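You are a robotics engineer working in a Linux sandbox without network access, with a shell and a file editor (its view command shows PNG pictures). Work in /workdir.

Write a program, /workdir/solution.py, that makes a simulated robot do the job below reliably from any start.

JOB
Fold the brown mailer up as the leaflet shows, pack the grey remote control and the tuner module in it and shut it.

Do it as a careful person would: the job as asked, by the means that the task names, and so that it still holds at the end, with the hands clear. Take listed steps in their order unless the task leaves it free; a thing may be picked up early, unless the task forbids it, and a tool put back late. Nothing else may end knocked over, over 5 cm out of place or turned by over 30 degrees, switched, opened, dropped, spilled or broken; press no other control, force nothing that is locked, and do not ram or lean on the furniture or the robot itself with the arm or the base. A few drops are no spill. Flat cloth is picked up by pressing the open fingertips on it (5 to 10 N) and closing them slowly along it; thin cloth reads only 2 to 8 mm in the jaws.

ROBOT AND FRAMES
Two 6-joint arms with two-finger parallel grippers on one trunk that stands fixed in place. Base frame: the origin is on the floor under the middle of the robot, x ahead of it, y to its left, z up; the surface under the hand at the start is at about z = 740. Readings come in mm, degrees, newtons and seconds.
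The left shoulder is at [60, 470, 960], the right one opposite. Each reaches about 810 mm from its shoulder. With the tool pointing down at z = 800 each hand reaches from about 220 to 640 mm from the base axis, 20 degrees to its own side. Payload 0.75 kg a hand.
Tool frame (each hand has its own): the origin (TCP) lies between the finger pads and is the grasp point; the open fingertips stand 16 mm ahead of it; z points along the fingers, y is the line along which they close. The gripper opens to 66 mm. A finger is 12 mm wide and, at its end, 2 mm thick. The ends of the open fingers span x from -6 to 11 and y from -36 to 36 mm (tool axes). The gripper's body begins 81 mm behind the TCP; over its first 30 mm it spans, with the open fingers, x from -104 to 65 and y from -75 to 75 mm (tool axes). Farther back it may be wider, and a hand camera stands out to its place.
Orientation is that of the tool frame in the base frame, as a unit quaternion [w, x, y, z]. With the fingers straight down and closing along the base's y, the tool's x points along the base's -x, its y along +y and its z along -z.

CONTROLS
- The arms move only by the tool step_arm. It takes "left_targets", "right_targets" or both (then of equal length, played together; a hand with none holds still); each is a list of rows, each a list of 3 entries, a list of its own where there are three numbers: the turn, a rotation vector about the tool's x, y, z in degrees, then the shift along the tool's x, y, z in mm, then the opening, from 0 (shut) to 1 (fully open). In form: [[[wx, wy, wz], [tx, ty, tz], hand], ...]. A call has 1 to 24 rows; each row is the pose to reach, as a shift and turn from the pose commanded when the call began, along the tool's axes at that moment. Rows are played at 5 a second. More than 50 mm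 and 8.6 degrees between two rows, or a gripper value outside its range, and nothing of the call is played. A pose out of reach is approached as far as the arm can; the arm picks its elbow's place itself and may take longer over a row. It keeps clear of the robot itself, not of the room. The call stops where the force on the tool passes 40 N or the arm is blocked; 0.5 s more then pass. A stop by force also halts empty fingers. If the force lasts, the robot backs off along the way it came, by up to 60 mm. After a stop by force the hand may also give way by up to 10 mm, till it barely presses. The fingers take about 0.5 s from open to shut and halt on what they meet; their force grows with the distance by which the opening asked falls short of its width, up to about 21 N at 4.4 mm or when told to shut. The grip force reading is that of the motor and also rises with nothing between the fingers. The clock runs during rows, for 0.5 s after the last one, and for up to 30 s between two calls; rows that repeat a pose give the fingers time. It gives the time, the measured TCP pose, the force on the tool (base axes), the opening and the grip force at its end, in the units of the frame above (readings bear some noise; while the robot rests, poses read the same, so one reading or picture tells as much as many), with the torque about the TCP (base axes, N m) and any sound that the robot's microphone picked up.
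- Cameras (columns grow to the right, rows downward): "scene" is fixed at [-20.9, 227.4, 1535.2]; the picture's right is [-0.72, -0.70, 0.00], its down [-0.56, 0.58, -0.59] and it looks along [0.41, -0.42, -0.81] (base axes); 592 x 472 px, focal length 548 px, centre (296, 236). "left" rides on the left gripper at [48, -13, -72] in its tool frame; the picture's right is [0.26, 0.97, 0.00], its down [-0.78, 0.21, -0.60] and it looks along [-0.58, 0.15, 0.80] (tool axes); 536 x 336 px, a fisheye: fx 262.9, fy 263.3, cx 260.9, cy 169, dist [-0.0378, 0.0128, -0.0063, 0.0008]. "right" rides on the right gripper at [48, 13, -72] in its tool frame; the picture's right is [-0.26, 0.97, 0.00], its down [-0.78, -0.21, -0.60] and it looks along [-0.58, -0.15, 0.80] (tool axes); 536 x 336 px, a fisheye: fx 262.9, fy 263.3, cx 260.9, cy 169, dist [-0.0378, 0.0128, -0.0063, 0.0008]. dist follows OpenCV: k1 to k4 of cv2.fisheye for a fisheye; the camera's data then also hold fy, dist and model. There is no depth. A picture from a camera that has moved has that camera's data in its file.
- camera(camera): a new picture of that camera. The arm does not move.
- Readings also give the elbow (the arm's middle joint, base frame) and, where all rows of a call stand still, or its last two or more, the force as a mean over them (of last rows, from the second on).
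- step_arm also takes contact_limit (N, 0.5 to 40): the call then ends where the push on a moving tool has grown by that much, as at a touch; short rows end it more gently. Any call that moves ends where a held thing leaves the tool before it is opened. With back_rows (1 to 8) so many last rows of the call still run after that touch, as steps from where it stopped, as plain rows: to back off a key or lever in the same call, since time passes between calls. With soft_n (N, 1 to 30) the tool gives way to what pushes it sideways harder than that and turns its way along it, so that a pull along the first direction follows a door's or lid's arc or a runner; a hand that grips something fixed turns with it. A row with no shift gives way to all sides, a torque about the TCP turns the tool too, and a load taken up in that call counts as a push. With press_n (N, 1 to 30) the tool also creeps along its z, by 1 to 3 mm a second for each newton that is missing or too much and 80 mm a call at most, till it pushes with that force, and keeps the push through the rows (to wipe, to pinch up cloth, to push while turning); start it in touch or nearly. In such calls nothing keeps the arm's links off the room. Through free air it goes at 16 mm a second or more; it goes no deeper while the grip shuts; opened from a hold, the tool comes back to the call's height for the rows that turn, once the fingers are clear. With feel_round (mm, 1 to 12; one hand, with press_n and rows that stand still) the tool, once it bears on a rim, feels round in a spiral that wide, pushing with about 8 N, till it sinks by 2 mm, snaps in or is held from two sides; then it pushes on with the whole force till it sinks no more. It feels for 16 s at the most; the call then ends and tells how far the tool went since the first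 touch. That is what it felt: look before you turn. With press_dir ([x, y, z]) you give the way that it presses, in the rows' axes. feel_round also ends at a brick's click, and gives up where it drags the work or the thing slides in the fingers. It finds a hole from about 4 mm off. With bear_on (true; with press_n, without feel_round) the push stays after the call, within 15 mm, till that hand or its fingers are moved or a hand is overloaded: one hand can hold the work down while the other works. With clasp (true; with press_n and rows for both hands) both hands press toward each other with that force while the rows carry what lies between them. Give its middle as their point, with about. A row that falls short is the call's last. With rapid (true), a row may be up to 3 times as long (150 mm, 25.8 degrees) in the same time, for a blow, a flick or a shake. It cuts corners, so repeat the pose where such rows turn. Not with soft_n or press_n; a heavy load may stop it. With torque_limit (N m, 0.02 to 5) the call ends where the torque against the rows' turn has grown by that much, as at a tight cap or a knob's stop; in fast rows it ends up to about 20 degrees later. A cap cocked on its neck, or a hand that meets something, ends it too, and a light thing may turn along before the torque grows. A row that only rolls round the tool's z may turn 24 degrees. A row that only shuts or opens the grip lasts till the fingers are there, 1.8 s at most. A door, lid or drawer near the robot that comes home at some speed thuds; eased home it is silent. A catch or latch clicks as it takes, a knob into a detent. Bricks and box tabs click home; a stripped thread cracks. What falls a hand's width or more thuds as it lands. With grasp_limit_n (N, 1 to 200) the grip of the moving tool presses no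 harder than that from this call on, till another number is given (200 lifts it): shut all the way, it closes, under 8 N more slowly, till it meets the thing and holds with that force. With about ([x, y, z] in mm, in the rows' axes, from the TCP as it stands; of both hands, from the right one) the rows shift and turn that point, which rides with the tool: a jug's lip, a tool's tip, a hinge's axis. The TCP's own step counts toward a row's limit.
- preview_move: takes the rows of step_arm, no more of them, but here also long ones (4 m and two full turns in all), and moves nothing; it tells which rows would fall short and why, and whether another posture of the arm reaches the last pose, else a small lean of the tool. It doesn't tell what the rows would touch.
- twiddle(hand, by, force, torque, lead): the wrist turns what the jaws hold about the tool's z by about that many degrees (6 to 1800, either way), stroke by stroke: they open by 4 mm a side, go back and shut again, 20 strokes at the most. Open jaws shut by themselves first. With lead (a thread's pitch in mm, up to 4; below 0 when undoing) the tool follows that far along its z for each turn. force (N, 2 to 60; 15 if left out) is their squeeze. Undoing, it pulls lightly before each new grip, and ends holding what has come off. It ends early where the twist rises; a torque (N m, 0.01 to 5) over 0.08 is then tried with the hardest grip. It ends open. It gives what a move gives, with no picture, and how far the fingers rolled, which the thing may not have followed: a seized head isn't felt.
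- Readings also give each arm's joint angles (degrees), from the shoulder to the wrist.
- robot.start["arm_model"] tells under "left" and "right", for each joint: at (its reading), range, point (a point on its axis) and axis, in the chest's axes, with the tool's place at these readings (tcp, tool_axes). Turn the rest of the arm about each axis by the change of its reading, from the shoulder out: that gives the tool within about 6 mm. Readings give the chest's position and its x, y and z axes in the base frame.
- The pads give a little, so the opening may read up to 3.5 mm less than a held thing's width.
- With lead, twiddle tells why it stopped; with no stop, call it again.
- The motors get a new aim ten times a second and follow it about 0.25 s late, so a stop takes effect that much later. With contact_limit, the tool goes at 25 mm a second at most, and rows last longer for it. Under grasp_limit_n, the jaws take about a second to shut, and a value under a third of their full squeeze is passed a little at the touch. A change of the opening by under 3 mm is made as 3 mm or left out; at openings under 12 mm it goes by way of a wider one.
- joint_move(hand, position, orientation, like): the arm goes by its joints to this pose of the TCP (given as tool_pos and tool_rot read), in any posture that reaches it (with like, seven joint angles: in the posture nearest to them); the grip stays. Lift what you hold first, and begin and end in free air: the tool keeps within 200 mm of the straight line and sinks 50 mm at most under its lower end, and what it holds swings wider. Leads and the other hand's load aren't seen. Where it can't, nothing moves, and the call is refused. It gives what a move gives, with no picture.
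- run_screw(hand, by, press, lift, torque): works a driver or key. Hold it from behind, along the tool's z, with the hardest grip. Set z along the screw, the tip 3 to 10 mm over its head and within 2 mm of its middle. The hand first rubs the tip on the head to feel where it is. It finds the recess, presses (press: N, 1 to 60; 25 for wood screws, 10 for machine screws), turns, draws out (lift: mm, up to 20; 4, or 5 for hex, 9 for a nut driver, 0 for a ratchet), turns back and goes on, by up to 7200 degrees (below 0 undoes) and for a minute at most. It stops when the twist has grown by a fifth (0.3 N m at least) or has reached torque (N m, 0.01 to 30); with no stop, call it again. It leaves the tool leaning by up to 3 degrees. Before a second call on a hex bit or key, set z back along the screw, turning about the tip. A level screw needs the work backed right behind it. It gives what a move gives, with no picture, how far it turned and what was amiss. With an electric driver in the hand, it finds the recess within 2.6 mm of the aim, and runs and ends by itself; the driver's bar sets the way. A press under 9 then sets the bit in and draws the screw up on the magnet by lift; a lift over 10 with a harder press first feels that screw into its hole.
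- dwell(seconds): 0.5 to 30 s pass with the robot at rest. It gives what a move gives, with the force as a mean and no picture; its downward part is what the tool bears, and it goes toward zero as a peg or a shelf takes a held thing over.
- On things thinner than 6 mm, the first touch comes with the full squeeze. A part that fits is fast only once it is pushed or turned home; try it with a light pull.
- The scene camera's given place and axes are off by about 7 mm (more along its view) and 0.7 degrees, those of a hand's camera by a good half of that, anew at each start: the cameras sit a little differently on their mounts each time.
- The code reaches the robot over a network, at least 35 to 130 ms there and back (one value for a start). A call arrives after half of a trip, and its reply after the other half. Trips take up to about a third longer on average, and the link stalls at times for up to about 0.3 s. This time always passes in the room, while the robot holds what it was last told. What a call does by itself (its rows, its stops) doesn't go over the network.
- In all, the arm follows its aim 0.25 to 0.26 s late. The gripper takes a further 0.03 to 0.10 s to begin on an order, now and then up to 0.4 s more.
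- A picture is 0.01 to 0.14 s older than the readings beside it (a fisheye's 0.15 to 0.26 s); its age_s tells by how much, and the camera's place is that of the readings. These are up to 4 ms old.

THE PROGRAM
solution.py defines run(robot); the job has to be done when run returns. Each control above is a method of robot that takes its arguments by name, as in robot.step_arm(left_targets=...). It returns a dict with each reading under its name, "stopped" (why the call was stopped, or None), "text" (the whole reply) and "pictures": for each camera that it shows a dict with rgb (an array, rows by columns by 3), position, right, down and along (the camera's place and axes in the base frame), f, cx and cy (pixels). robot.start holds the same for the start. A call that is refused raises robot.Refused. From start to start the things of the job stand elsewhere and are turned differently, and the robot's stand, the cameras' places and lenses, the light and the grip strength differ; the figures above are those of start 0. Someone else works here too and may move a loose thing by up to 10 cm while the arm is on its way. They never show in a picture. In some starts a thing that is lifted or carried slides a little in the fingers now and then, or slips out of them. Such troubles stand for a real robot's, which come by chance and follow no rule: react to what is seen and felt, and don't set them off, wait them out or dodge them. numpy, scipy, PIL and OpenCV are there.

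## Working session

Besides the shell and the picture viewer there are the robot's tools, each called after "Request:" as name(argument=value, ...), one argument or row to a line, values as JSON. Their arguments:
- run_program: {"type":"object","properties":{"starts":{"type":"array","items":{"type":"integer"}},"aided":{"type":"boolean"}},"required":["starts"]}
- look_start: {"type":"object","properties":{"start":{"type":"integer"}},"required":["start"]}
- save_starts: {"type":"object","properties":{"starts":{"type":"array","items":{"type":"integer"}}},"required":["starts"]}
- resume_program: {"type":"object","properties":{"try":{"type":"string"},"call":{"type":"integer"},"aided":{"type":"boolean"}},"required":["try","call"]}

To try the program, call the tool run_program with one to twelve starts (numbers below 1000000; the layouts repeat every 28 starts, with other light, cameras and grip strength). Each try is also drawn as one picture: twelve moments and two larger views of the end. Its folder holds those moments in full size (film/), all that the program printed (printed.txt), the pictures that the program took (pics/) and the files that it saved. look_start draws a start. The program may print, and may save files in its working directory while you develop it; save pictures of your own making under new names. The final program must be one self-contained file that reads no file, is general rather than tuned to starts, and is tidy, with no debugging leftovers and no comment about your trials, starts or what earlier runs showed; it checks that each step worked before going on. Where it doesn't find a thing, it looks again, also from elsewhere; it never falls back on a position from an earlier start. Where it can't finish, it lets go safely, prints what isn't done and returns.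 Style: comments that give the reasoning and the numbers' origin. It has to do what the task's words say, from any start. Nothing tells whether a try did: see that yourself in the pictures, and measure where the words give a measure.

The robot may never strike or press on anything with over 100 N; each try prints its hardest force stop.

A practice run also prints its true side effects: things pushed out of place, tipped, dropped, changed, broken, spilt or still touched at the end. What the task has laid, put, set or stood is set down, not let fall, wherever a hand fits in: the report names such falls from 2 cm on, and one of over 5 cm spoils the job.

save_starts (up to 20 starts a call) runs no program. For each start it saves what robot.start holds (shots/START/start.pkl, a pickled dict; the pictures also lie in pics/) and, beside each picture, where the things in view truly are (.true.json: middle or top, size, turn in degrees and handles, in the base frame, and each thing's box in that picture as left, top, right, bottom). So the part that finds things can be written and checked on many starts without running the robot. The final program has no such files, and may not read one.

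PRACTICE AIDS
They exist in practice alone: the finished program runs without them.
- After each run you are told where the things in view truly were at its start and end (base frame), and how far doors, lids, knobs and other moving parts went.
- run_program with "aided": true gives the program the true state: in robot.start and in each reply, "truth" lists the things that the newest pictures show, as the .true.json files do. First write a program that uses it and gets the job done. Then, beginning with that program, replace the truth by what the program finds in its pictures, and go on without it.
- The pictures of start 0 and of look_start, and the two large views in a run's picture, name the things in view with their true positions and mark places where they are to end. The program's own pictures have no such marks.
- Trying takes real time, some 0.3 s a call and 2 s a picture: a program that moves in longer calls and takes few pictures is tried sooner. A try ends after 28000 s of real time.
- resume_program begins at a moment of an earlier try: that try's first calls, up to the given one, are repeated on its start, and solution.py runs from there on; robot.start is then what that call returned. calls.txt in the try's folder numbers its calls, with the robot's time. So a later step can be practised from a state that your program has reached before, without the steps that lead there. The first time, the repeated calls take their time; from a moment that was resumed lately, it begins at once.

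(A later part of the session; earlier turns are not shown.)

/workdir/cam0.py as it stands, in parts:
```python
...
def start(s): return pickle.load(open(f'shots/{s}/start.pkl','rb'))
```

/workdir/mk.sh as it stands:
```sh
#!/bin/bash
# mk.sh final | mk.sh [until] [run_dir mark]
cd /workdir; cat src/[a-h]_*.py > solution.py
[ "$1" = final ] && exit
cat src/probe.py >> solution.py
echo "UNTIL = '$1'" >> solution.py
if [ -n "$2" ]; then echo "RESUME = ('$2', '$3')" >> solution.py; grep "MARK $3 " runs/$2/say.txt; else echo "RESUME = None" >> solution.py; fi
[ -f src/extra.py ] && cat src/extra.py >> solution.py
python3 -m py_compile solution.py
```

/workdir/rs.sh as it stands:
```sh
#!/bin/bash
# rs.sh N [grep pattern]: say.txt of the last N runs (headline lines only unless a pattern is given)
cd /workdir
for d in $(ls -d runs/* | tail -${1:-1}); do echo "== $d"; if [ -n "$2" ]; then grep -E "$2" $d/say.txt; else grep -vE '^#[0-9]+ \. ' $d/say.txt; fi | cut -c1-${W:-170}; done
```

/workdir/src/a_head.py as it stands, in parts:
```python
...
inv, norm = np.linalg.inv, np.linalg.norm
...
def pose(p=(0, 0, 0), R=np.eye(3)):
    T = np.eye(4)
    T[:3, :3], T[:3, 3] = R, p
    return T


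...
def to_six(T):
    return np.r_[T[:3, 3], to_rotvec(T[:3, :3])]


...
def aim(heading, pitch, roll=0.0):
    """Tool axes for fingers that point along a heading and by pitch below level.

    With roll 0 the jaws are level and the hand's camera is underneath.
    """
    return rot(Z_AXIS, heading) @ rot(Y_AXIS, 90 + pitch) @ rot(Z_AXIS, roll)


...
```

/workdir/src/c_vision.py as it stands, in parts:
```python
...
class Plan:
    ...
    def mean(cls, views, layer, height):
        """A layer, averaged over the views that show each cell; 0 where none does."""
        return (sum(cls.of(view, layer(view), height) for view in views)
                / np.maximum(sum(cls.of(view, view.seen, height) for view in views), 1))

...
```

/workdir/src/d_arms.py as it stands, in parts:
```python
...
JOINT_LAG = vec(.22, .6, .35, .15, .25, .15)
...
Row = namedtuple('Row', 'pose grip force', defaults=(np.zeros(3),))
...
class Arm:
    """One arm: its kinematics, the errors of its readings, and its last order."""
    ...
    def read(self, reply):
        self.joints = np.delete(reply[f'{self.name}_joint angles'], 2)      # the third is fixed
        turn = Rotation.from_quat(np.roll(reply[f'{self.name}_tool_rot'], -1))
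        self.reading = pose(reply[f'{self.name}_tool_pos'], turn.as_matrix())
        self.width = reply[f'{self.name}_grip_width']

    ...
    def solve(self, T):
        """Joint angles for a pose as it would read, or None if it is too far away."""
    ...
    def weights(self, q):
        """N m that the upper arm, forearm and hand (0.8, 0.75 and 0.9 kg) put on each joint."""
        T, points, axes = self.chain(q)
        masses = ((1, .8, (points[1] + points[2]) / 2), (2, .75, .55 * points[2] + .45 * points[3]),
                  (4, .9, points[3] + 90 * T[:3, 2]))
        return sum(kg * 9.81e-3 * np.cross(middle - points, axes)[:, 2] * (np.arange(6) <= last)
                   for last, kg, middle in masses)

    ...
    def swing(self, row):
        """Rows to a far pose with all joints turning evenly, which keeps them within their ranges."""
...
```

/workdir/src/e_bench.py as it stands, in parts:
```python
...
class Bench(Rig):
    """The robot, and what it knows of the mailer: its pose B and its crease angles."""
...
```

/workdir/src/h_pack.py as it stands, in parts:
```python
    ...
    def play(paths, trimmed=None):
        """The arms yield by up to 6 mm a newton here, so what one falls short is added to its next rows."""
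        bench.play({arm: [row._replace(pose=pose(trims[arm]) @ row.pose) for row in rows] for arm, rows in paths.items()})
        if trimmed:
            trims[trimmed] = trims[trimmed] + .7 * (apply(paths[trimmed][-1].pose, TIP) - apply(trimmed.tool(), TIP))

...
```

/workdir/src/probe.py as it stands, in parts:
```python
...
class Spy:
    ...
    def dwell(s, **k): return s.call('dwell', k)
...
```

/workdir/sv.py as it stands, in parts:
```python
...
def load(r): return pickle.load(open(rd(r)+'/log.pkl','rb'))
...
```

View /workdir/runs/085_start25/film.png

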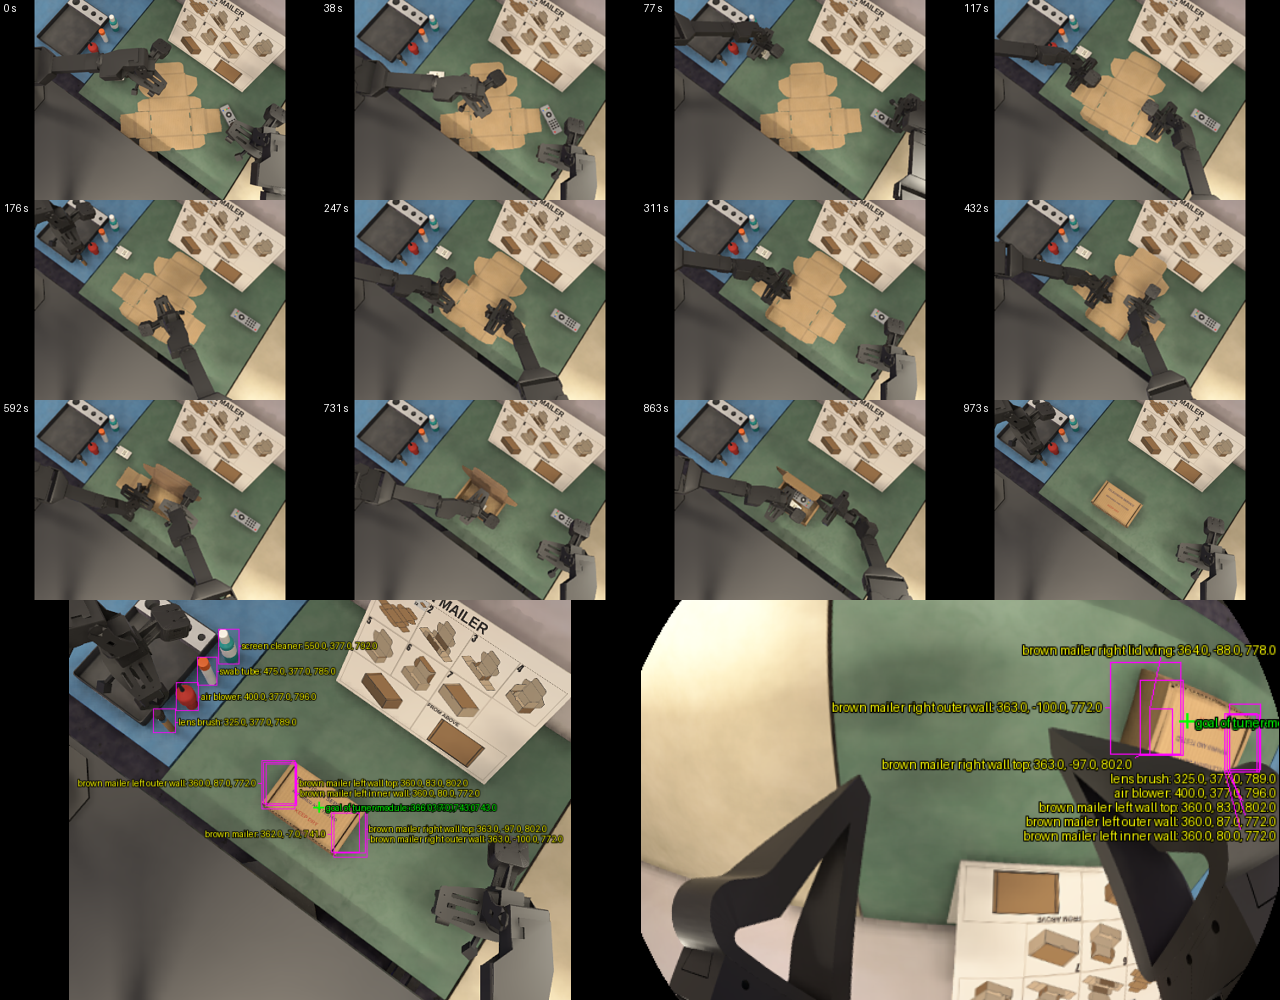

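Request:
run_program(
  starts=[0,1,3,15],
  aided=true,
)

```text
start 0: the program ran to its end; ended at 566 s after 281 calls; force stops 0; side effects: mailer left back ear is still touched; mailer left front ear is still touched; picture: runs/086_start0/film.png
truly, at the start (base frame, mm): brown mailer middle [361.0, -106.0, 741.0], turned -63.0 degrees; grey remote control middle [426.0, -423.0, 749.0], turned -47.0 degrees; brown mailer inside top [365.0, -104.0, 743.0], turned -63.0 degrees; tuner module middle [397.0, 141.0, 748.0], turned -163.0 degrees; brown mailer left back ear middle [386.0, 35.0, 741.0], turned to 0.0 degrees (shut 90.0, open 0.0); brown mailer left outer wall middle [305.0, 5.0, 741.0], turned to -0.0 degrees (shut 90.0, open 0.0); brown mailer left wall top middle [290.0, 35.0, 741.0], turned to 0.0 degrees (shut 90.0, open 0.0); brown mailer left inner wall middle [275.0, 65.0, 741.0], turned to 0.0 degrees (shut 90.0, open 0.0); brown mailer back wall middle [439.0, -67.0, 741.0], turned to -0.0 degrees (shut 90.0, open 0.0); brown mailer left lid wing middle [469.0, 65.0, 741.0], turned to 0.0 degrees (shut 90.0, open 0.0); brown mailer left front ear middle [233.0, -42.0, 741.0], turned to -0.0 degrees (shut 90.0, open 0.0); brown mailer lid middle [515.0, -28.0, 741.0], turned to -0.0 degrees (shut 90.0, open 0.0); brown mailer front wall middle [284.0, -145.0, 741.0], turned to 0.0 degrees (shut 90.0, open 0.0); brown mailer right front ear middle [337.0, -247.0, 741.0], turned to -0.0 degrees (shut 90.0, open 0.0); brown mailer right inner wall middle [447.0, -276.0, 741.0], turned to 0.0 degrees (shut 90.0, open 0.0); brown mailer right wall top middle [432.0, -247.0, 741.0], turned to 0.0 degrees (shut 90.0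, open 0.0)
truly, at the end (base frame, mm): brown mailer middle [391.0, -16.0, 742.0], turned -88.0 degrees; grey remote control middle [426.0, -423.0, 749.0], turned -47.0 degrees; brown mailer inside top [395.0, -16.0, 744.0], turned -88.0 degrees; tuner module middle [519.0, 204.0, 748.0], turned -179.0 degrees; brown mailer left back ear middle [420.0, 75.0, 773.0], turned to 90.0 degrees (shut 90.0, open 0.0); brown mailer left outer wall middle [386.0, 108.0, 743.0], turned to 1.1 degrees (shut 90.0, open 0.0); brown mailer left front ear middle [355.0, 73.0, 771.0], turned to 87.9 degrees (shut 90.0, open 0.0); brown mailer right inner wall middle [395.0, -122.0, 806.0], turned to 78.4 degrees (shut 90.0, open 0.0); brown mailer left wall top middle [385.0, 141.0, 743.0], turned to 0.5 degrees (shut 90.0, open 0.0); brown mailer right wall top middle [396.0, -149.0, 793.0], turned to 31.8 degrees (shut 90.0, open 0.0); brown mailer right front ear middle [363.0, -110.0, 772.0], turned to 85.5 degrees (shut 90.0, open 0.0); brown mailer right outer wall middle [396.0, -129.0, 766.0], turned to 49.8 degrees (shut 90.0, open 0.0); brown mailer right lid wing middle [459.0, -118.0, 860.0], turned to 0.1 degrees (shut 90.0, open 0.0); brown mailer right back ear middle [428.0, -108.0, 773.0], turned to 83.6 degrees (shut 90.0, open 0.0); brown mailer left inner wall middle [383.0, 171.0, 758.0], turned to 28.0 degrees (shut 90.0, open 0.0); brown mailer back wall middle [449.0, -14.0, 774.0], turned to 86.5 degrees (shut 90.0, open 0.0)
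truly, parts that move: brown mailer left back ear turns from 90 (shut) to 0 (open) degrees: 0 at the start, 0 to 162.9 on the way, 90 at the end; brown mailer left outer wall turns from 90 (shut) to 0 (open) degrees: -0 at the start, -0 to 6 on the way, 1.1 at the end; brown mailer left wall top turns from 90 (shut) to 0 (open) degrees: 0 at the start, 0 to 11 on the way, 0.5 at the end; brown mailer left inner wall turns from 90 (shut) to 0 (open) degrees: 0 at the start, -0.1 to 61.8 on the way, 28 at the end; brown mailer back wall turns from 90 (shut) to 0 (open) degrees: -0 at the start, -0 to 88.1 on the way, 86.5 at the end; brown mailer left lid wing turns from 90 (shut) to 0 (open) degrees: 0 at the start, 0 to 0.1 on the way, 0.1 at the end; brown mailer left front ear turns from 90 (shut) to 0 (open) degrees: -0 at the start, -0 to 161.1 on the way, 87.9 at the end; brown mailer lid turns from 90 (shut) to 0 (open) degrees: -0 at the start, -0.4 to 9.1 on the way, 1.4 at the end
#281 FAIL ['lock_right:1335', 'lock_side:1290'] Trouble('the tabs of the right wall did not click home')

start 1: the program ran to its end; ended at 256 s after 131 calls; force stops 1, the hardest at 43 N; side effects: mailer is still touched; picture: runs/086_start1/film.png
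truly, at the start (base frame, mm): brown mailer middle [330.0, 71.0, 741.0], turned -116.0 degrees; grey remote control middle [354.0, -310.0, 749.0], turned -173.0 degrees; brown mailer inside top [333.0, 69.0, 743.0], turned -116.0 degrees; tuner module middle [609.0, 355.0, 748.0], turned -167.0 degrees; lens brush middle [325.0, 527.0, 789.0], turned -90.0 degrees; caddy middle [430.0, 683.0, 754.0], turned -90.0 degrees; air blower middle [400.0, 527.0, 796.0], turned -90.0 degrees; brown mailer right outer wall middle [275.0, -41.0, 741.0], turned to -0.0 degrees (shut 90.0, open 0.0); brown mailer right wall top middle [260.0, -71.0, 741.0], turned to 0.0 degrees (shut 90.0, open 0.0); brown mailer right inner wall middle [246.0, -101.0, 741.0], turned to 0.0 degrees (shut 90.0, open 0.0); brown mailer right back ear middle [356.0, -70.0, 741.0], turned to 0.0 degrees (shut 90.0, open 0.0); brown mailer right front ear middle [202.0, 5.0, 741.0], turned to -0.0 degrees (shut 90.0, open 0.0); swab tube middle [475.0, 527.0, 785.0], turned -90.0 degrees; brown mailer back wall middle [408.0, 32.0, 741.0], turned to -0.0 degrees (shut 90.0, open 0.0); brown mailer right lid wing middle [439.0, -100.0, 741.0], turned to 0.0 degrees (shut 90.0, open 0.0); brown mailer front wall middle [252.0, 109.0, 741.0], turned to 0.0 degrees (shut 90.0, open 0.0)
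truly, at the end (base frame, mm): brown mailer middle [372.0, -6.0, 741.0], turned -93.0 degrees; grey remote control middle [351.0, -366.0, 749.0], turned -173.0 degrees; brown mailer inside top [376.0, -6.0, 743.0], turned -93.0 degrees; tuner module middle [609.0, 355.0, 748.0], turned -167.0 degrees; brown mailer left front ear middle [292.0, 114.0, 742.0], turned to 0.0 degrees (shut 90.0, open 0.0); brown mailer right outer wall middle [365.0, -129.0, 742.0], turned to 0.1 degrees (shut 90.0, open 0.0); brown mailer left outer wall middle [378.0, 118.0, 742.0], turned to 0.1 degrees (shut 90.0, open 0.0); brown mailer left wall top middle [380.0, 152.0, 742.0], turned to 0.9 degrees (shut 90.0, open 0.0); brown mailer front wall middle [285.0, -1.0, 742.0], turned to 0.1 degrees (shut 90.0, open 0.0); brown mailer back wall middle [459.0, -10.0, 742.0], turned to 0.0 degrees (shut 90.0, open 0.0); brown mailer left inner wall middle [382.0, 185.0, 742.0], turned to -0.0 degrees (shut 90.0, open 0.0); brown mailer right front ear middle [280.0, -116.0, 742.0], turned to 0.0 degrees (shut 90.0, open 0.0); brown mailer right wall top middle [363.0, -163.0, 742.0], turned to 0.4 degrees (shut 90.0, open 0.0); brown mailer right back ear middle [451.0, -125.0, 742.0], turned to 0.0 degrees (shut 90.0, open 0.0); brown mailer right inner wall middle [362.0, -196.0, 742.0], turned to -0.0 degrees (shut 90.0, open 0.0); brown mailer left back ear middle [462.0, 79.0, 767.0], turned to 90.8 degrees (shut 90.0, open 0.0)
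truly, parts that move: brown mailer right outer wall turns from 90 (shut) to 0 (open) degrees: -0 at the start, -0.1 to 0.1 on the way, 0.1 at the end; brown mailer right wall top turns from 90 (shut) to 0 (open) degrees: 0 at the start, 0 to 0.4 on the way, 0.4 at the end; brown mailer right inner wall turns from 90 (shut) to 0 (open) degrees: 0 at the start, 0 to 0 on the way, -0 at the end; brown mailer right back ear turns from 90 (shut) to 0 (open) degrees: 0 at the start, 0 to 0 on the way, 0 at the end; brown mailer right front ear turns from 90 (shut) to 0 (open) degrees: -0 at the start, -0 to -0 on the way, 0 at the end; brown mailer back wall turns from 90 (shut) to 0 (open) degrees: -0 at the start, -0 to -0 on the way, 0 at the end; brown mailer right lid wing turns from 90 (shut) to 0 (open) degrees: 0 at the start, 0 to 0 on the way, 0 at the end; brown mailer front wall turns from 90 (shut) to 0 (open) degrees: 0 at the start, 0 to 0.1 on the way, 0.1 at the end
row 2 (left hand): the force on the tool passed its limit at 43 N (the readings are from after the stop); the commanded pose is now the measured one')

start 3: the program ran to its end; ended at 396 s after 203 calls; force stops 1, the hardest at 40 N; side effects: none; picture: runs/086_start3/film.png
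truly, at the start (base frame, mm): brown mailer middle [341.0, 79.0, 741.0], turned -105.0 degrees; grey remote control middle [311.0, -274.0, 749.0], turned -155.0 degrees; brown mailer inside top [345.0, 78.0, 743.0], turned -105.0 degrees; tuner module middle [520.0, 322.0, 748.0], turned 24.0 degrees; brown mailer right back ear middle [393.0, -54.0, 741.0], turned to 0.0 degrees (shut 90.0, open 0.0); brown mailer right lid wing middle [481.0, -67.0, 741.0], turned to 0.0 degrees (shut 90.0, open 0.0); brown mailer right inner wall middle [291.0, -105.0, 741.0], turned to 0.0 degrees (shut 90.0, open 0.0); brown mailer right wall top middle [300.0, -73.0, 741.0], turned to 0.0 degrees (shut 90.0, open 0.0); brown mailer right outer wall middle [308.0, -40.0, 741.0], turned to -0.0 degrees (shut 90.0, open 0.0); brown mailer left wall top middle [383.0, 232.0, 741.0], turned to 0.0 degrees (shut 90.0, open 0.0); brown mailer left inner wall middle [392.0, 264.0, 741.0], turned to 0.0 degrees (shut 90.0, open 0.0); brown mailer left outer wall middle [374.0, 199.0, 741.0], turned to -0.0 degrees (shut 90.0, open 0.0); brown mailer left front ear middle [289.0, 213.0, 741.0], turned to -0.0 degrees (shut 90.0, open 0.0); brown mailer back wall middle [425.0, 56.0, 741.0], turned to -0.0 degrees (shut 90.0, open 0.0); brown mailer lid middle [508.0, 34.0, 741.0], turned to -0.0 degrees (shut 90.0, open 0.0); brown mailer right front ear middle [228.0, -9.0, 741.0], turned to -0.0 degrees (shut 90.0, open 0.0)
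truly, at the end (base frame, mm): brown mailer middle [357.0, 3.0, 742.0], turned -92.0 degrees; grey remote control middle [343.0, -376.0, 749.0], turned 175.0 degrees; brown mailer inside top [361.0, 3.0, 743.0], turned -92.0 degrees; tuner module middle [520.0, 322.0, 748.0], turned 24.0 degrees; brown mailer right inner wall middle [351.0, -188.0, 743.0], turned to 1.3 degrees (shut 90.0, open 0.0); brown mailer right wall top middle [352.0, -155.0, 742.0], turned to 1.2 degrees (shut 90.0, open 0.0); brown mailer right outer wall middle [353.0, -121.0, 742.0], turned to 0.2 degrees (shut 90.0, open 0.0); brown mailer left outer wall middle [361.0, 127.0, 742.0], turned to 0.2 degrees (shut 90.0, open 0.0); brown mailer left front ear middle [274.0, 98.0, 766.0], turned to 83.4 degrees (shut 90.0, open 0.0); brown mailer front wall middle [270.0, 6.0, 742.0], turned to 0.3 degrees (shut 90.0, open 0.0); brown mailer left back ear middle [445.0, 91.0, 766.0], turned to 86.8 degrees (shut 90.0, open 0.0); brown mailer back wall middle [444.0, 0.0, 742.0], turned to 0.0 degrees (shut 90.0, open 0.0); brown mailer left wall top middle [362.0, 161.0, 742.0], turned to 0.6 degrees (shut 90.0, open 0.0); brown mailer right front ear middle [268.0, -87.0, 766.0], turned to 82.8 degrees (shut 90.0, open 0.0); brown mailer right back ear middle [439.0, -92.0, 766.0], turned to 83.8 degrees (shut 90.0, open 0.0); brown mailer left inner wall middle [363.0, 191.0, 755.0], turned to 24.6 degrees (shut 90.0, open 0.0)
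truly, parts that move: brown mailer right back ear turns from 90 (shut) to 0 (open) degrees: 0 at the start, 0 to 162.3 on the way, 83.8 at the end; brown mailer right lid wing turns from 90 (shut) to 0 (open) degrees: 0 at the start, 0 to 0 on the way, 0 at the end; brown mailer right inner wall turns from 90 (shut) to 0 (open) degrees: 0 at the start, 0 to 1.3 on the way, 1.3 at the end; brown mailer right wall top turns from 90 (shut) to 0 (open) degrees: 0 at the start, 0 to 1.2 on the way, 1.2 at the end; brown mailer right outer wall turns from 90 (shut) to 0 (open) degrees: -0 at the start, -0 to 0.2 on the way, 0.2 at the end; brown mailer left wall top turns from 90 (shut) to 0 (open) degrees: 0 at the start, 0 to 13.1 on the way, 0.6 at the end; brown mailer left inner wall turns from 90 (shut) to 0 (open) degrees: 0 at the start, 0 to 56.2 on the way, 24.6 at the end; brown mailer left outer wall turns from 90 (shut) to 0 (open) degrees: -0 at the start, -0 to 7.3 on the way, 0.2 at the end
ow 16 (left hand): the force on the tool passed its limit at 40 N (the readings are from after the stop); the commanded pose is now the measured one')

start 15: the program ran to its end; ended at 603 s after 289 calls; force stops 1, the hardest at 40 N; side effects: mailer is still touched; mailer right side is still touched; mailer right inner is still touched; mailer front is still touched; mailer lid is still touched; picture: runs/086_start15/film.png
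truly, at the start (base frame, mm): brown mailer middle [327.0, -54.0, 741.0], turned -61.0 degrees; grey remote control middle [447.0, -406.0, 749.0], turned -172.0 degrees; brown mailer inside top [330.0, -52.0, 743.0], turned -61.0 degrees; tuner module middle [463.0, 268.0, 748.0], turned -93.0 degrees; brown mailer left wall top middle [251.0, 84.0, 741.0], turned to 0.0 degrees (shut 90.0, open 0.0); brown mailer left outer wall middle [267.0, 55.0, 741.0], turned to -0.0 degrees (shut 90.0, open 0.0); brown mailer left inner wall middle [235.0, 113.0, 741.0], turned to 0.0 degrees (shut 90.0, open 0.0); brown mailer left back ear middle [347.0, 88.0, 741.0], turned to 0.0 degrees (shut 90.0, open 0.0); brown mailer right front ear middle [307.0, -196.0, 741.0], turned to -0.0 degrees (shut 90.0, open 0.0); brown mailer right outer wall middle [386.0, -163.0, 741.0], turned to -0.0 degrees (shut 90.0, open 0.0); brown mailer front wall middle [251.0, -96.0, 741.0], turned to 0.0 degrees (shut 90.0, open 0.0); brown mailer right wall top middle [403.0, -193.0, 741.0], turned to 0.0 degrees (shut 90.0, open 0.0); brown mailer left front ear middle [196.0, 5.0, 741.0], turned to -0.0 degrees (shut 90.0, open 0.0); brown mailer right inner wall middle [419.0, -222.0, 741.0], turned to 0.0 degrees (shut 90.0, open 0.0); brown mailer left lid wing middle [428.0, 121.0, 741.0], turned to 0.0 degrees (shut 90.0, open 0.0); brown mailer back wall middle [403.0, -12.0, 741.0], turned to -0.0 degrees (shut 90.0, open 0.0)
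truly, at the end (base frame, mm): brown mailer middle [377.0, -17.0, 741.0], turned -91.0 degrees; grey remote control middle [447.0, -406.0, 749.0], turned -172.0 degrees; brown mailer inside top [381.0, -17.0, 743.0], turned -91.0 degrees; tuner module middle [463.0, 268.0, 748.0], turned -93.0 degrees; brown mailer left front ear middle [346.0, 74.0, 771.0], turned to 89.5 degrees (shut 90.0, open 0.0); brown mailer right outer wall middle [374.0, -110.0, 772.0], turned to 90.3 degrees (shut 90.0, open 0.0); brown mailer right inner wall middle [375.0, -103.0, 772.0], turned to 90.1 degrees (shut 90.0, open 0.0); brown mailer left outer wall middle [379.0, 77.0, 772.0], turned to 89.6 degrees (shut 90.0, open 0.0); brown mailer left inner wall middle [379.0, 69.0, 774.0], turned to 98.2 degrees (shut 90.0, open 0.0); brown mailer left wall top middle [379.0, 73.0, 803.0], turned to 81.0 degrees (shut 90.0, open 0.0); brown mailer right wall top middle [374.0, -106.0, 802.0], turned to 90.3 degrees (shut 90.0, open 0.0); brown mailer left back ear middle [411.0, 72.0, 771.0], turned to 89.5 degrees (shut 90.0, open 0.0); brown mailer front wall middle [319.0, -16.0, 772.0], turned to 88.6 degrees (shut 90.0, open 0.0); brown mailer back wall middle [434.0, -18.0, 772.0], turned to 88.6 degrees (shut 90.0, open 0.0); brown mailer right lid wing middle [436.0, -123.0, 858.0], turned to 0.0 degrees (shut 90.0, open 0.0); brown mailer left lid wing middle [441.0, 86.0, 858.0], turned to 0.1 degrees (shut 90.0, open 0.0)
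truly, parts that move: brown mailer left wall top turns from 90 (shut) to 0 (open) degrees: 0 at the start, 0 to 98.7 on the way, 81 at the end; brown mailer left outer wall turns from 90 (shut) to 0 (open) degrees: -0 at the start, -0.1 to 90.5 on the way, 89.6 at the end; brown mailer left inner wall turns from 90 (shut) to 0 (open) degrees: 0 at the start, 0 to 111.4 on the way, 98.2 at the end; brown mailer left back ear turns from 90 (shut) to 0 (open) degrees: 0 at the start, 0 to 163.7 on the way, 89.5 at the end; brown mailer right front ear turns from 90 (shut) to 0 (open) degrees: -0 at the start, -0 to 165 on the way, 89.8 at the end; brown mailer right outer wall turns from 90 (shut) to 0 (open) degrees: -0 at the start, -0.1 to 91.1 on the way, 90.3 at the end; brown mailer front wall turns from 90 (shut) to 0 (open) degrees: 0 at the start, 0 to 89.6 on the way, 88.6 at the end; brown mailer right wall top turns from 90 (shut) to 0 (open) degrees: 0 at the start, -0.2 to 98.2 on the way, 90.3 at the end
ow 2 (right hand): the force on the tool passed its limit at 40 N (the readings are from after the stop); the commanded pose is now the measured one')
```

```bash
cd /workdir; W=150 ./rs.sh 4 'FAIL|STOP|REACH|MARK|False'
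```

```text
== runs/086_start0
#23 MARK set_up t 43.1 real 22 
#113 MARK make_room t 194.2 real 100 
#155 MARK prepare_left t 291.9 real 146 
#194 MARK prepare_right t 388.2 real 188 
#225 MARK tilt_walls t 451.9 real 216 
#246 MARK raise_walls t 493.8 real 236 
#257 MARK raise_lid t 520.9 real 249 
#281 FAIL ['lock_right:1335', 'lock_side:1290'] Trouble('the tabs of the right wall did not click home')
== runs/086_start1
#23 MARK set_up t 42.4 real 21 
#110 MARK make_room t 208.8 real 103 
#131 STOP stopped in row 2 (left hand): the force on the tool passed its limit at 43 N (the readings
#131 FAIL ['prepare_left:1295', 'prepare_side:1157', 'crease_ear:1130', 'pry_up:1117', 'play:1695', 'play:668', 'after_stop:687'] Trouble('stopped in 
== runs/086_start15
#23 MARK set_up t 40.8 real 21 
#84 MARK make_room t 158.7 real 82 
#126 MARK prepare_left t 256.2 real 129 
#165 MARK prepare_right t 351.4 real 172 
#196 MARK tilt_walls t 415.3 real 199 
#217 MARK raise_walls t 457.0 real 218 
#228 MARK raise_lid t 484.5 real 231 
#252 MARK lock_right t 528.9 real 254 
#289 STOP stopped in row 2 (right hand): the force on the tool passed its limit at 40 N (the reading
#289 FAIL ['lock_left:1357', 'lock_side:1288', 'roll_side:1278', 'trace:693', 'play:1695', 'play:668', 'after_stop:687'] Trouble('stopped in row 2 (ri
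== runs/086_start3
#27 MARK set_up t 40.6 real 23 
#109 MARK make_room t 174.7 real 93 
#170 MARK prepare_left t 313.9 real 158 
#203 STOP stopped in row 16 (left hand): the force on the tool passed its limit at 40 N (the reading
#203 FAIL ['prepare_right:1301', 'prepare_side:1159', 'pry_up:1120', 'trace:693', 'play:1695', 'play:668', 'after_stop:687'] Trouble('stopped in row 1
```

```bash
cd /workdir && echo S1; tail -n 22 runs/086_start1/say.txt | head -20 | cut -c1-150; echo S3; grep -A200 "MARK make_room" runs/086_start3/say.txt | grep -E "pry_up:(2[0-9]|1[89])|SURVEY|STOP|hold_floor:4" | cut -c1-150
```

```text
S1
#110 MARK make_room t 208.8 real 103 
#111 . prepare_side:4 l [-58.1 341.7 240.2] e [-1  2 -3] F [ 6 -3  2] w 66.0 
#112 . hold_floor:2 r [-2.7 41.3 83.2] e [-3 -1 -2] F [-4  5  2] w 0.0 
#113 . hold_floor:3 r [-2.5 41.7  9.5] e [-2  0 -1] F [-5  5  4] w 0.0 
#114 . hold_floor:4 r [-2.4 40.7  4.7] e [-2 -1  1] F [-3  3 19] w 0.0 
#115 . prepare_side:6 l [-73.4  64.1 185.7] e [ -3   4 -14] F [-5  8 -1] w 66.0 
#116 SURVEY prepare_side:6 l True n469 s0.96 e0.21 B [371. -10.  -2.] off [ 1.3 -4.9 -0.5] 
#117 . pry_up:17 l [ 82.3 127.3  73.1] e [  0  10 -12] F [-7  6  1] w 66.0 
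#118 . pry_up:18 l [ 82.2 128.1   4.2] e [ 0 11 -6] F [-3  5 14] w 66.0 
#119 . pry_up:19 l [ 84.  128.    3.5] e [ 2 16 -1] F [-16  15  23] w 66.0 
#120 . pry_up:20 l [ 85.1 128.5   3.5] e [ 3 18  0] F [-17  22  24] w 62.9 
#123 . pry_up:23 l [ 84.4 109.1  30. ] e [  2  20 -18] F [-10  15   5] w 49.6 lbear=31
#124 . pry_up:25 l [ 81.1 103.4  33.2] e [ -1   9 -18] F [11 -9 -4] w 66.0 lbear=10 B[372  -6  -3]
#125 . pry_up:26 l [ 80.2 127.   33.8] e [ -2  10 -17] F [10 -7 -4] w 66.0 
#126 . crease_ear:16 l [82.5 38.5 10. ] e [  1  13 -11] F [-13  16   9] w 53.9 lbear=172
#127 . crease_ear:17 l [80.1 83.2 94.7] e [ -2   9 -20] F [ 2  0 -4] w 53.0 lbear=91
#128 . pry_up:17 l [-83.  123.4  73.1] e [ -1   6 -12] F [ 6 -7 -3] w 66.0 
#129 . pry_up:18 l [-83.1 125.5   3.7] e [-1  8 -7] F [-2  1 17] w 66.0 
#130 . pry_up:19 l [-82.5 125.6   3.4] e [ 0 13 -1] F [-13  20  32] w 66.0 
#131 STOP stopped in row 2 (left hand): the force on the tool passed its limit at 43 N (the readings
S3
#113 . hold_floor:4 r [-0.4 42.4  4.6] e [0 0 1] F [-5  6 20] w 0.0 
#115 SURVEY prepare_side:6 l True n429 s0.95 e0.24 B [357.  -4.  -2.] off [ 4.3 -1.1  0. ] 
#117 . pry_up:18 l [ 82.2 120.7   8.7] e [ 0  3 -2] F [2 0 2] w 65.9 
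#118 . pry_up:19 l [ 82.8 120.3   4.9] e [1 8 1] F [-12  12  12] w 66.1 
#119 . pry_up:20 l [ 83.  112.3   5.7] e [1 2 2] F [-6 11 10] w 63.5 
#122 . pry_up:23 l [84.  97.2 43.3] e [ 2  8 -5] F [-6 11  6] w 60.1 lbear=47 B[354  -3  -2]
#123 . pry_up:25 l [81.6 98.4 42.1] e [ 0  4 -9] F [10 -8 -4] w 66.1 lbear=19
#124 . pry_up:26 l [ 80.8 120.1  42.2] e [-1  3 -9] F [10 -7 -4] w 66.1 
#128 . pry_up:18 l [-82.  118.6   9.4] e [ 0  1 -1] F [ 0 -1  3] w 66.1 
#129 . pry_up:19 l [-82.1 118.9   4.1] e [0 7 0] F [-8 13 14] w 66.1 
#130 . pry_up:20 l [-81.4 119.2   4.2] e [1 9 0] F [-6 18 20] w 64.6 
#133 . pry_up:23 l [-86.7  88.4  43.5] e [-5 -1 -4] F [ 0  1 -5] w 0.0 lfear=3
#134 . pry_up:25 l [-80.   95.8  48. ] e [ 2  1 -3] F [ 5 -7 -5] w 65.9 
#135 . pry_up:26 l [-81.2 120.3  47.6] e [ 1  3 -3] F [ 5 -8 -4] w 65.9 
#139 . pry_up:18 l [ -4.8 195.8   7. ] e [-2  0 -3] F [-2  1  4] w 65.9 
#140 . pry_up:19 l [ -4.1 195.3   4.3] e [-1  5  0] F [-7  8  8] w 66.1 
#141 . pry_up:20 l [ -3.6 192.1   4.5] e [-1  4  0] F [-4 20 11] w 58.9 
#143 . pry_up:23 l [-12.2 158.9  45.7] e [ -9 -11  -3] F [ 0  2 -3] w 25.0 lout=7 ltop=13 linn=56
#144 . pry_up:25 l [ -3.6 178.7  46.8] e [-1  4 -5] F [ 5 -5 -4] w 66.1 lout=0 ltop=1 linn=25
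#145 . pry_up:26 l [ -3.  197.2  49.6] e [ 0  2 -2] F [ 8 -5 -4] w 66.1 
#148 SURVEY prepare_side:15 l True n436 s0.94 e0.19 B [358.  -4.  -1.] off [ 4.6 -1.8 -0.3] lfear=17/3 lbear=86/87 linn=25/25
#154 SURVEY prepare_side:15 l True n453 s0.94 e0.25 B [358.  -4.  -1.] off [ 4.9 -2.  -0.4] lfear=9/3 lbear=86/87 linn=25/25
#156 . pry_up:18 l [-81.7 117.8   9.7] e [ 0  0 -1] F [ 1 -1  3] w 66.1 
#157 . pry_up:19 l [-81.5 118.3   4.4] e [0 6 1] F [-7 13 14] w 66.1 
#158 . pry_up:20 l [-80.8 117.8   4.5] e [1 7 1] F [-7 20 20] w 66.1 
#161 . pry_up:23 l [-84.5  87.8  45.6] e [-3 -1 -2] F [-2  3 -2] w 20.5 lfear=81
#162 . pry_up:25 l [-79.8  96.9  46.8] e [ 2  3 -4] F [ 5 -5 -3] w 66.1 lfear=38
#163 . pry_up:26 l [-81.9 120.3  47.3] e [ 0  3 -3] F [ 5 -6 -3] w 66.1 
#167 SURVEY prepare_side:15 l True n426 s0.94 e0.17 B [358.  -3.  -1.] off [ 4.6 -0.1  0.1] lfear=83/84 lbear=87/87 linn=26/25
#174 . hold_floor:4 l [ 1.3 41.6  4.8] e [1 0 1] F [-4  4 21] w 0.0 
#176 SURVEY prepare_side:6 r True n480 s0.98 e0.24 B [359.  -2.  -1.] off [ 4.5 -1.3 -0.1] 
#178 . pry_up:18 r [ 83.1 117.1   9.4] e [ 1  0 -1] F [ 1 -1  3] w 65.9 
#179 . pry_up:19 r [ 83.7 115.9   4.6] e [2 3 1] F [-9  9  5] w 66.1 
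#180 . pry_up:20 r [ 83.5 112.9   4.6] e [2 3 1] F [-2  9  4] w 59.0 
#183 . pry_up:23 r [84.2 95.1 44.6] e [ 2  6 -3] F [-5 11  4] w 58.7 rbear=50
#184 . pry_up:25 r [83.4 96.6 44.7] e [ 1  2 -6] F [ 9 -9 -4] w 65.5 rbear=20
#185 . pry_up:26 r [ 82.2 118.2  45.9] e [ 0  1 -5] F [10 -8 -3] w 65.5 
#189 . pry_up:18 r [-80.7 117.6  11.7] e [1 0 1] F [ 2 -1  2] w 65.5 
#190 . pry_up:19 r [-81.5 117.8   4.2] e [1 5 0] F [-7 13 12] w 66.1 
#191 . pry_up:20 r [-81.5 112.2   4.4] e [1 2 0] F [-1 11 11] w 61.2 
#194 . pry_up:23 r [-81.9  93.9  45.7] e [ 0  5 -2] F [-2  9  4] w 57.4 rfear=53
#195 . pry_up:25 r [-81.   93.3  48.1] e [ 1 -1 -3] F [ 3 -5 -6] w 65.5 rfear=22
#196 . pry_up:26 r [-81.4 117.8  47.8] e [ 1  0 -3] F [ 5 -7 -3] w 65.5 
#200 . pry_up:18 r [ -2.8 193.7  10.9] e [ 0 -2  0] F [ 0 -1  4] w 65.5 
#201 . pry_up:19 r [ -2.5 193.3   4.5] e [1 3 1] F [-7  9  6] w 66.1 
#202 . pry_up:20 r [ -2.  189.8   4.7] e [1 1 1] F [-1 19  9] w 60.5 
#203 STOP stopped in row 16 (left hand): the force on the tool passed its limit at 40 N (the reading
#203 . pry_up:23 r [ -2.3 189.2  15.5] e [0 0 0] F [ 1 -1  2] w 52.4  B[357   3  -2]
```

```bash
cd /workdir && cat > fr.py <<'E'
import sys,pickle,glob
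exec(''.join(open(f).read() for f in sorted(glob.glob('/workdir/src/[a-d]_*.py'))))
np.set_printoptions(precision=2,suppress=True,linewidth=200,sign=' ')
st=pickle.load(open('/workdir/shots/10/start.pkl','rb')); A={'left':Arm('left',1,st),'right':Arm('right',-1,st)}
FREE=('sight_blank','scan_table','find_blank','survey','make_room','pick:8','pick:13','hold_floor:2','pry_up:18','pry_up:19','prepare_side:4','prepare_side:6','prepare_side:15','tilt_wall:11','raise_front:11','roll_side:12','prepare_left','let_go','slide_blank:18')
for d in sys.argv[1:]:
    M=pickle.load(open(d+'/moves.pkl','rb'))
    for h,a in A.items():
        S=[m for m in M if m[1]==h and m[2].startswith(FREE) and not m[7].any()]
        E=np.array([m[5]-m[6] for m in S]); L=np.array([m[4]/JOINT_LAG for m in S]); W=np.array([a.weights(m[6]) for m in S]); out=[]
        for j in range(6):
            X=np.c_[L[:,j],W[:,j] if j in(1,2,3,4) else np.ones(len(S))]; c=np.linalg.lstsq(X,E[:,j],rcond=None)[0]
            out.append('%5.2f %5.2f|%.2f>%.2f'%(c[0],(c[1]*X[:,1]).mean(),np.sqrt(((E[:,j]-L[:,j]*JOINT_LAG[j])**2).mean()),(E[:,j]-X@c).std()))
        print(d[-7:],h[0],len(S),'  '.join(out))
E
python3 fr.py runs/086*
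```

```text
_start0 l 53 -0.05  0.12|0.36>0.23   0.60  0.03|0.30>0.29   0.31 -0.20|0.41>0.36   0.08 -0.17|0.56>0.45   0.15 -0.03|0.32>0.30   0.11  0.20|0.46>0.41
_start0 r 44  0.15  0.07|0.26>0.24   0.63 -0.26|0.36>0.26   0.33  0.05|0.26>0.26  -0.01  0.10|0.58>0.46   0.16 -0.06|0.40>0.33   0.11 -0.24|0.46>0.39
_start1 l 35  0.18 -0.18|0.41>0.36   0.67 -0.59|0.73>0.44   0.48 -0.69|0.73>0.23  -0.10  0.00|1.39>0.43   0.13 -0.00|0.45>0.42   0.20 -0.81|0.94>0.48
_start1 r 28 -0.01  0.03|0.29>0.18   0.60 -0.13|0.25>0.21   0.41 -0.20|0.34>0.27   0.29 -0.14|0.62>0.45   0.20 -0.09|0.29>0.24   0.17  0.20|0.41>0.35
start15 l 46  0.01 -0.01|0.38>0.31   0.62 -0.14|0.34>0.31   0.34 -0.15|0.41>0.38   0.22 -0.16|0.51>0.42   0.22 -0.03|0.34>0.32   0.07  0.15|0.43>0.40
start15 r 38  0.14  0.09|0.33>0.31   0.65 -0.15|0.33>0.30   0.46 -0.05|0.44>0.42   0.13 -0.02|0.40>0.39   0.26 -0.01|0.44>0.42   0.16  0.02|0.49>0.49
_start3 l 46  0.15  0.01|0.29>0.28   0.68 -0.22|0.34>0.27   0.47 -0.03|0.35>0.33   0.14  0.09|0.36>0.32   0.10 -0.03|0.43>0.37   0.17 -0.17|0.48>0.45
_start3 r 40  0.13  0.04|0.25>0.23   0.64 -0.08|0.27>0.25   0.39 -0.09|0.42>0.40   0.16  0.03|0.40>0.40   0.23 -0.01|0.38>0.38   0.16 -0.10|0.40>0.39
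```

```bash
cd /workdir && python3 - <<'E'
import pickle,numpy as np
np.set_printoptions(precision=1,suppress=True,linewidth=200,sign=' ')
for n,a,c,qw,lead,qc,qm,f in pickle.load(open('runs/086_start1/moves.pkl','rb')):
    if a=='left' and not f.any() and n<120: print(n,c[:14].ljust(14),qm.round().astype(int),(qc-qm-lead))
E
grep -E "STOP|REACH|HEARD" runs/086_start1/say.txt
```

```text
1 find_blank:3   [ 28  -9 112  -1  78   8] [-0.5 -0.3 -0.2  0.8 -0.2 -0.4]
3 sight_blank:6  [47 14 93 -1 74 27] [-0.4 -1.  -0.6  0.7  0.2 -0.4]
5 sight_blank:6  [ 50  15 107  -9  45 -57] [-0.2 -1.  -0.7  1.6  0.2 -0.9]
7 sight_blank:6  [ 30   4 127  35  41 -85] [-0.  -0.5 -0.4  1.6  0.8 -0.7]
9 sight_blank:6  [ 31  19 107  25  51 -14] [-0.2 -0.7 -0.7  1.5  0.5 -0.7]
11 sight_blank:15 [ 28  -8 112  -5  78  13] [-0.5 -0.5 -0.3  1.   0.  -0.9]
21 sight_blank:6  [51 15 93 -5 74 34] [-0.4 -0.8 -1.1  1.1  0.7 -0.6]
23 sight_blank:15 [ 29  -8 112  -5  78  13] [-0.4 -0.3 -0.5  1.1  0.2 -0.9]
24 scan_table:4   [  7  -6 109  -5  78   1] [-0.3 -0.2 -0.7  0.9  0.  -0.4]
27 scan_table:4   [ 55   1 103  -5  79  48] [-0.7 -1.  -0.8  1.  -0.  -0.5]
30 scan_table:4   [ 29  -8 112  -5  78  23] [-0.5 -0.4 -0.6  1.3  0.6 -0.9]
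43 scan_table:4   [  7  -6 109  -5  78   1] [-0.2 -0.3 -0.5  1.   0.2 -0.6]
46 scan_table:4   [ 55   1 102  -5  79  48] [-0.5 -1.  -0.7  0.9 -0.1 -0.5]
49 scan_table:4   [ 29  -9 112  -5  78  23] [-0.5 -0.2 -0.6  1.2  0.6 -0.9]
52 slide_blank:17 [ 31  24 108  32  41 -82] [-0.  -0.7 -0.4  1.7  0.4 -0.8]
53 slide_blank:18 [ 31  33 109  42  33 -94] [ 0.3 -0.5 -0.4  1.6  0.3 -0.8]
55 slide_blank:21 [ 39  25 105  30  39 -72] [-0.2 -1.  -0.8  1.3  0.7 -0.4]
56 slide_blank:24 [ 29  -8 112  -5  78  13] [-0.3 -0.3 -0.4  0.8  0.1 -0.4]
59 slide_blank:17 [ 36  28 101  30  41 -74] [-0.2 -0.9 -0.4  1.7  0.4 -0.7]
60 slide_blank:18 [ 36  37 102  39  34 -85] [ 0.3 -0.4 -0.4  1.5 -0.1 -0.7]
62 slide_blank:21 [ 39  25 105  30  40 -72] [-0.1 -1.1 -0.4  1.4  0.1 -0.5]
63 slide_blank:24 [ 29  -8 112  -5  78  13] [-0.3 -0.4 -0.4  1.1  0.1 -0.8]
66 slide_blank:17 [ 38  27 103  30  40 -73] [-0.2 -1.  -0.3  1.8  0.2 -0.8]
67 slide_blank:18 [ 38  36 104  40  32 -85] [ 0.2 -0.4 -0.4  1.7  0.2 -0.9]
69 slide_blank:21 [ 39  25 105  30  40 -72] [-0.2 -0.9 -0.9  1.5  0.5 -0.8]
70 slide_blank:24 [ 29  -9 112  -5  78  13] [-0.4 -0.1 -0.8  1.1  0.5 -0.5]
73 make_room:2    [ 29  -9 112  -5  78  13] [-0.4 -0.1 -0.9  1.3  0.  -0.8]
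74 sight_blank:6  [63 28 74 -7 80 51] [-0.6 -1.  -1.2  1.   0.1 -0.3]
76 sight_blank:6  [ 64  22 106 -27  42  33] [-0.2 -1.4 -0.6  1.5 -0.2 -0.8]
78 sight_blank:6  [ 56  30  95  -1  27 -92] [ 0.2 -0.9 -1.   1.9  0.3 -1.3]
80 sight_blank:6  [ 37  20 112  36  38 -79] [ 0.3 -0.8 -0.7  1.1  0.8 -0.1]
82 sight_blank:6  [ 33  36  84  29  60 -20] [ 0.2 -0.8 -0.5  1.3  0.2 -0.5]
84 sight_blank:6  [48 42 66 -3 70 61] [-0.3 -0.9 -0.9  1.2  0.1 -0.3]
86 sight_blank:6  [56 31 95 -1 27 87] [-0.3 -1.3 -1.   2.2  0.4 -1.7]
88 sight_blank:6  [ 51  12 100  -3  61  -5] [-0.2 -1.2 -0.4  1.4 -0.1 -0.8]
90 sight_blank:15 [ 30  -9 112  -5  78  14] [-0.6 -0.1 -0.7  1.3  0.3 -0.9]
108 sight_blank:6  [62 28 74 -6 80 51] [-0.4 -0.9 -1.4  1.   0.5 -0.1]
110 sight_blank:15 [ 29  -9 112  -5  78  13] [-0.4 -0.2 -0.4  1.   0.2 -0.8]
111 prepare_side:4 [ 29  -9 112  -5  78  13] [-0.4 -0.1 -0.6  1.   0.2 -0.8]
115 prepare_side:6 [62 27 74 -6 80 48] [-0.5 -1.1 -1.1  1.   0.  -0.4]
117 pry_up:17      [ 40  42  70   3  65  39] [ 0.4 -1.  -0.5  1.2 -0.2 -0.4]
118 pry_up:18      [ 40  49  73   3  55  38] [ 0.4 -0.1 -0.9  1.5  0.  -0.8]
119 pry_up:19      [ 40  49  72   3  56  40] [ 0.9  0.4 -0.8  1.7 -1.3 -2.4]
#131 STOP stopped in row 2 (left hand): the force on the tool passed its limit at 43 N (the readings
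```

```bash
cd /workdir && cat > src/extra.py <<'E'
def run(robot):
    b = Bench(robot); out = []
    def test(tag):
        E = []
        for x, y, z, h, p in ((330, 330, 1000, -20, 90), (400, 100, 850, -80, 60), (300, 150, 900, -10, 80), (420, 250, 830, -90, 81), (330, 330, 950, -20, 90), (400, 100, 900, -80, 60)):
            b.play({a: a.swing(Row(pose((x, y * a.sign, z), aim(h * a.sign, p)), 1.0)) for a in b.arms})
            E.append([a.solve(a.order.command) - a.solve(a.reading) - a.order.lead for a in b.arms])
        out.append(f'{tag} mean {np.mean(E, 0).round(1).tolist()} sd {np.std(E, 0).round(1).tolist()}')
    def sync(a):
        T = a.order.command; t0 = time.time()
        r = robot.joint_move(hand=a.name, position=T[:3, 3].tolist(), orientation=np.roll(Rotation.from_matrix(T[:3, :3]).as_quat(), 1).tolist())
        a.read(r); out.append(f"{a.name} t {r['t']} off {to_six(inv(T) @ a.reading).round(1)}"); return r
    test('before'); out.append(str(robot.dwell(seconds=.5)['t']))
    for a in b.arms: r = sync(a)
    out.append(r['text']); out.append(str(list(r)))
    test('after')
    out.append(robot.preview_move(left_targets=[[[0, 0, 0], [0, 0, 0], 1]])['text'])
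    open('say.txt', 'w').write('\n'.join(out))
E
./mk.sh
```

```text
(no output)
```

Request:
run_program(
  starts=[1],
  aided=true,
)

```text
start 1: the program crashed; ended at 4 s after 1 calls; force stops 0; side effects: none; picture: runs/087_start1/film.png
truly, at the start (base frame, mm): brown mailer middle [330.0, 71.0, 741.0], turned -116.0 degrees; grey remote control middle [354.0, -310.0, 749.0], turned -173.0 degrees; brown mailer inside top [333.0, 69.0, 743.0], turned -116.0 degrees; tuner module middle [609.0, 355.0, 748.0], turned -167.0 degrees; lens brush middle [325.0, 527.0, 789.0], turned -90.0 degrees; caddy middle [430.0, 683.0, 754.0], turned -90.0 degrees; air blower middle [400.0, 527.0, 796.0], turned -90.0 degrees; brown mailer right outer wall middle [275.0, -41.0, 741.0], turned to -0.0 degrees (shut 90.0, open 0.0); brown mailer right wall top middle [260.0, -71.0, 741.0], turned to 0.0 degrees (shut 90.0, open 0.0); brown mailer right inner wall middle [246.0, -101.0, 741.0], turned to 0.0 degrees (shut 90.0, open 0.0); brown mailer right back ear middle [356.0, -70.0, 741.0], turned to 0.0 degrees (shut 90.0, open 0.0); brown mailer right front ear middle [202.0, 5.0, 741.0], turned to -0.0 degrees (shut 90.0, open 0.0); swab tube middle [475.0, 527.0, 785.0], turned -90.0 degrees; brown mailer back wall middle [408.0, 32.0, 741.0], turned to -0.0 degrees (shut 90.0, open 0.0); brown mailer right lid wing middle [439.0, -100.0, 741.0], turned to 0.0 degrees (shut 90.0, open 0.0); brown mailer front wall middle [252.0, 109.0, 741.0], turned to 0.0 degrees (shut 90.0, open 0.0)
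truly, at the end (base frame, mm): brown mailer middle [330.0, 71.0, 741.0], turned -116.0 degrees; grey remote control middle [354.0, -310.0, 749.0], turned -173.0 degrees; brown mailer inside top [333.0, 69.0, 743.0], turned -116.0 degrees; tuner module middle [609.0, 355.0, 748.0], turned -167.0 degrees; brown mailer left front ear middle [304.0, 211.0, 741.0], turned to -0.0 degrees (shut 90.0, open 0.0); brown mailer left inner wall middle [414.0, 242.0, 741.0], turned to 0.0 degrees (shut 90.0, open 0.0); lens brush middle [325.0, 527.0, 789.0], turned -90.0 degrees; brown mailer left wall top middle [399.0, 212.0, 741.0], turned to 0.0 degrees (shut 90.0, open 0.0); brown mailer left outer wall middle [385.0, 182.0, 741.0], turned to -0.0 degrees (shut 90.0, open 0.0); air blower middle [400.0, 527.0, 796.0], turned -90.0 degrees; swab tube middle [475.0, 527.0, 785.0], turned -90.0 degrees; brown mailer front wall middle [252.0, 109.0, 741.0], turned to 0.0 degrees (shut 90.0, open 0.0); brown mailer left back ear middle [457.0, 136.0, 741.0], turned to 0.0 degrees (shut 90.0, open 0.0); brown mailer right inner wall middle [246.0, -101.0, 741.0], turned to 0.0 degrees (shut 90.0, open 0.0); brown mailer right lid wing middle [439.0, -100.0, 741.0], turned to 0.0 degrees (shut 90.0, open 0.0); brown mailer right back ear middle [356.0, -70.0, 741.0], turned to 0.0 degrees (shut 90.0, open 0.0)
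truly, parts that move: brown mailer right outer wall turns from 90 (shut) to 0 (open) degrees: -0 at the start, -0 to -0 on the way, -0 at the end; brown mailer right wall top turns from 90 (shut) to 0 (open) degrees: 0 at the start, 0 to 0 on the way, 0 at the end; brown mailer right inner wall turns from 90 (shut) to 0 (open) degrees: 0 at the start, 0 to 0 on the way, 0 at the end; brown mailer right back ear turns from 90 (shut) to 0 (open) degrees: 0 at the start, 0 to 0 on the way, 0 at the end; brown mailer right front ear turns from 90 (shut) to 0 (open) degrees: -0 at the start, -0 to -0 on the way, -0 at the end; brown mailer back wall turns from 90 (shut) to 0 (open) degrees: -0 at the start, -0 to -0 on the way, -0 at the end; brown mailer right lid wing turns from 90 (shut) to 0 (open) degrees: 0 at the start, 0 to 0 on the way, 0 at the end; brown mailer front wall turns from 90 (shut) to 0 (open) degrees: 0 at the start, 0 to 0 on the way, 0 at the end
Traceback (most recent call last):
  File "solution.py", line 1768, in run
    test('before'); out.append(str(robot.dwell(seconds=.5)['t']))
    ~~~~^^^^^^^^^^
  File "solution.py", line 1761, in test
    b.play({a: a.swing(Row(pose((x, y * a.sign, z), aim(h * a.sign, p)), 1.0)) for a in b.arms})
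    ~~~~~~^^^^^^^^^^^^^^^^^^^^^^^^^^^^^^^^^^^^^^^^^^^^^^^^^^^^^^^^^^^^^^^^^^^^^^^^^^^^^^^^^^^^^^
  File "solution.py", line 1688, in wrapped
    def wrapped(*a, **k): return g(f, *a, **k)
                                 ~^^^^^^^^^^^^
  File "solution.py", line 1699, in play
    if q is not None: s.moves.append((s.n, arm.name, caller(), o.joints, o.lead, arm.solve(o.command), q, o.row.force))
                      ^^^^^^^^^^^^^^
AttributeError: 'function' object has no attribute 'append'
```

```bash
cd /workdir && W=600 ./rs.sh 1 .
```

```text
== runs/087_start1grep: runs/087_start1/say.txt: No such file or directory
```

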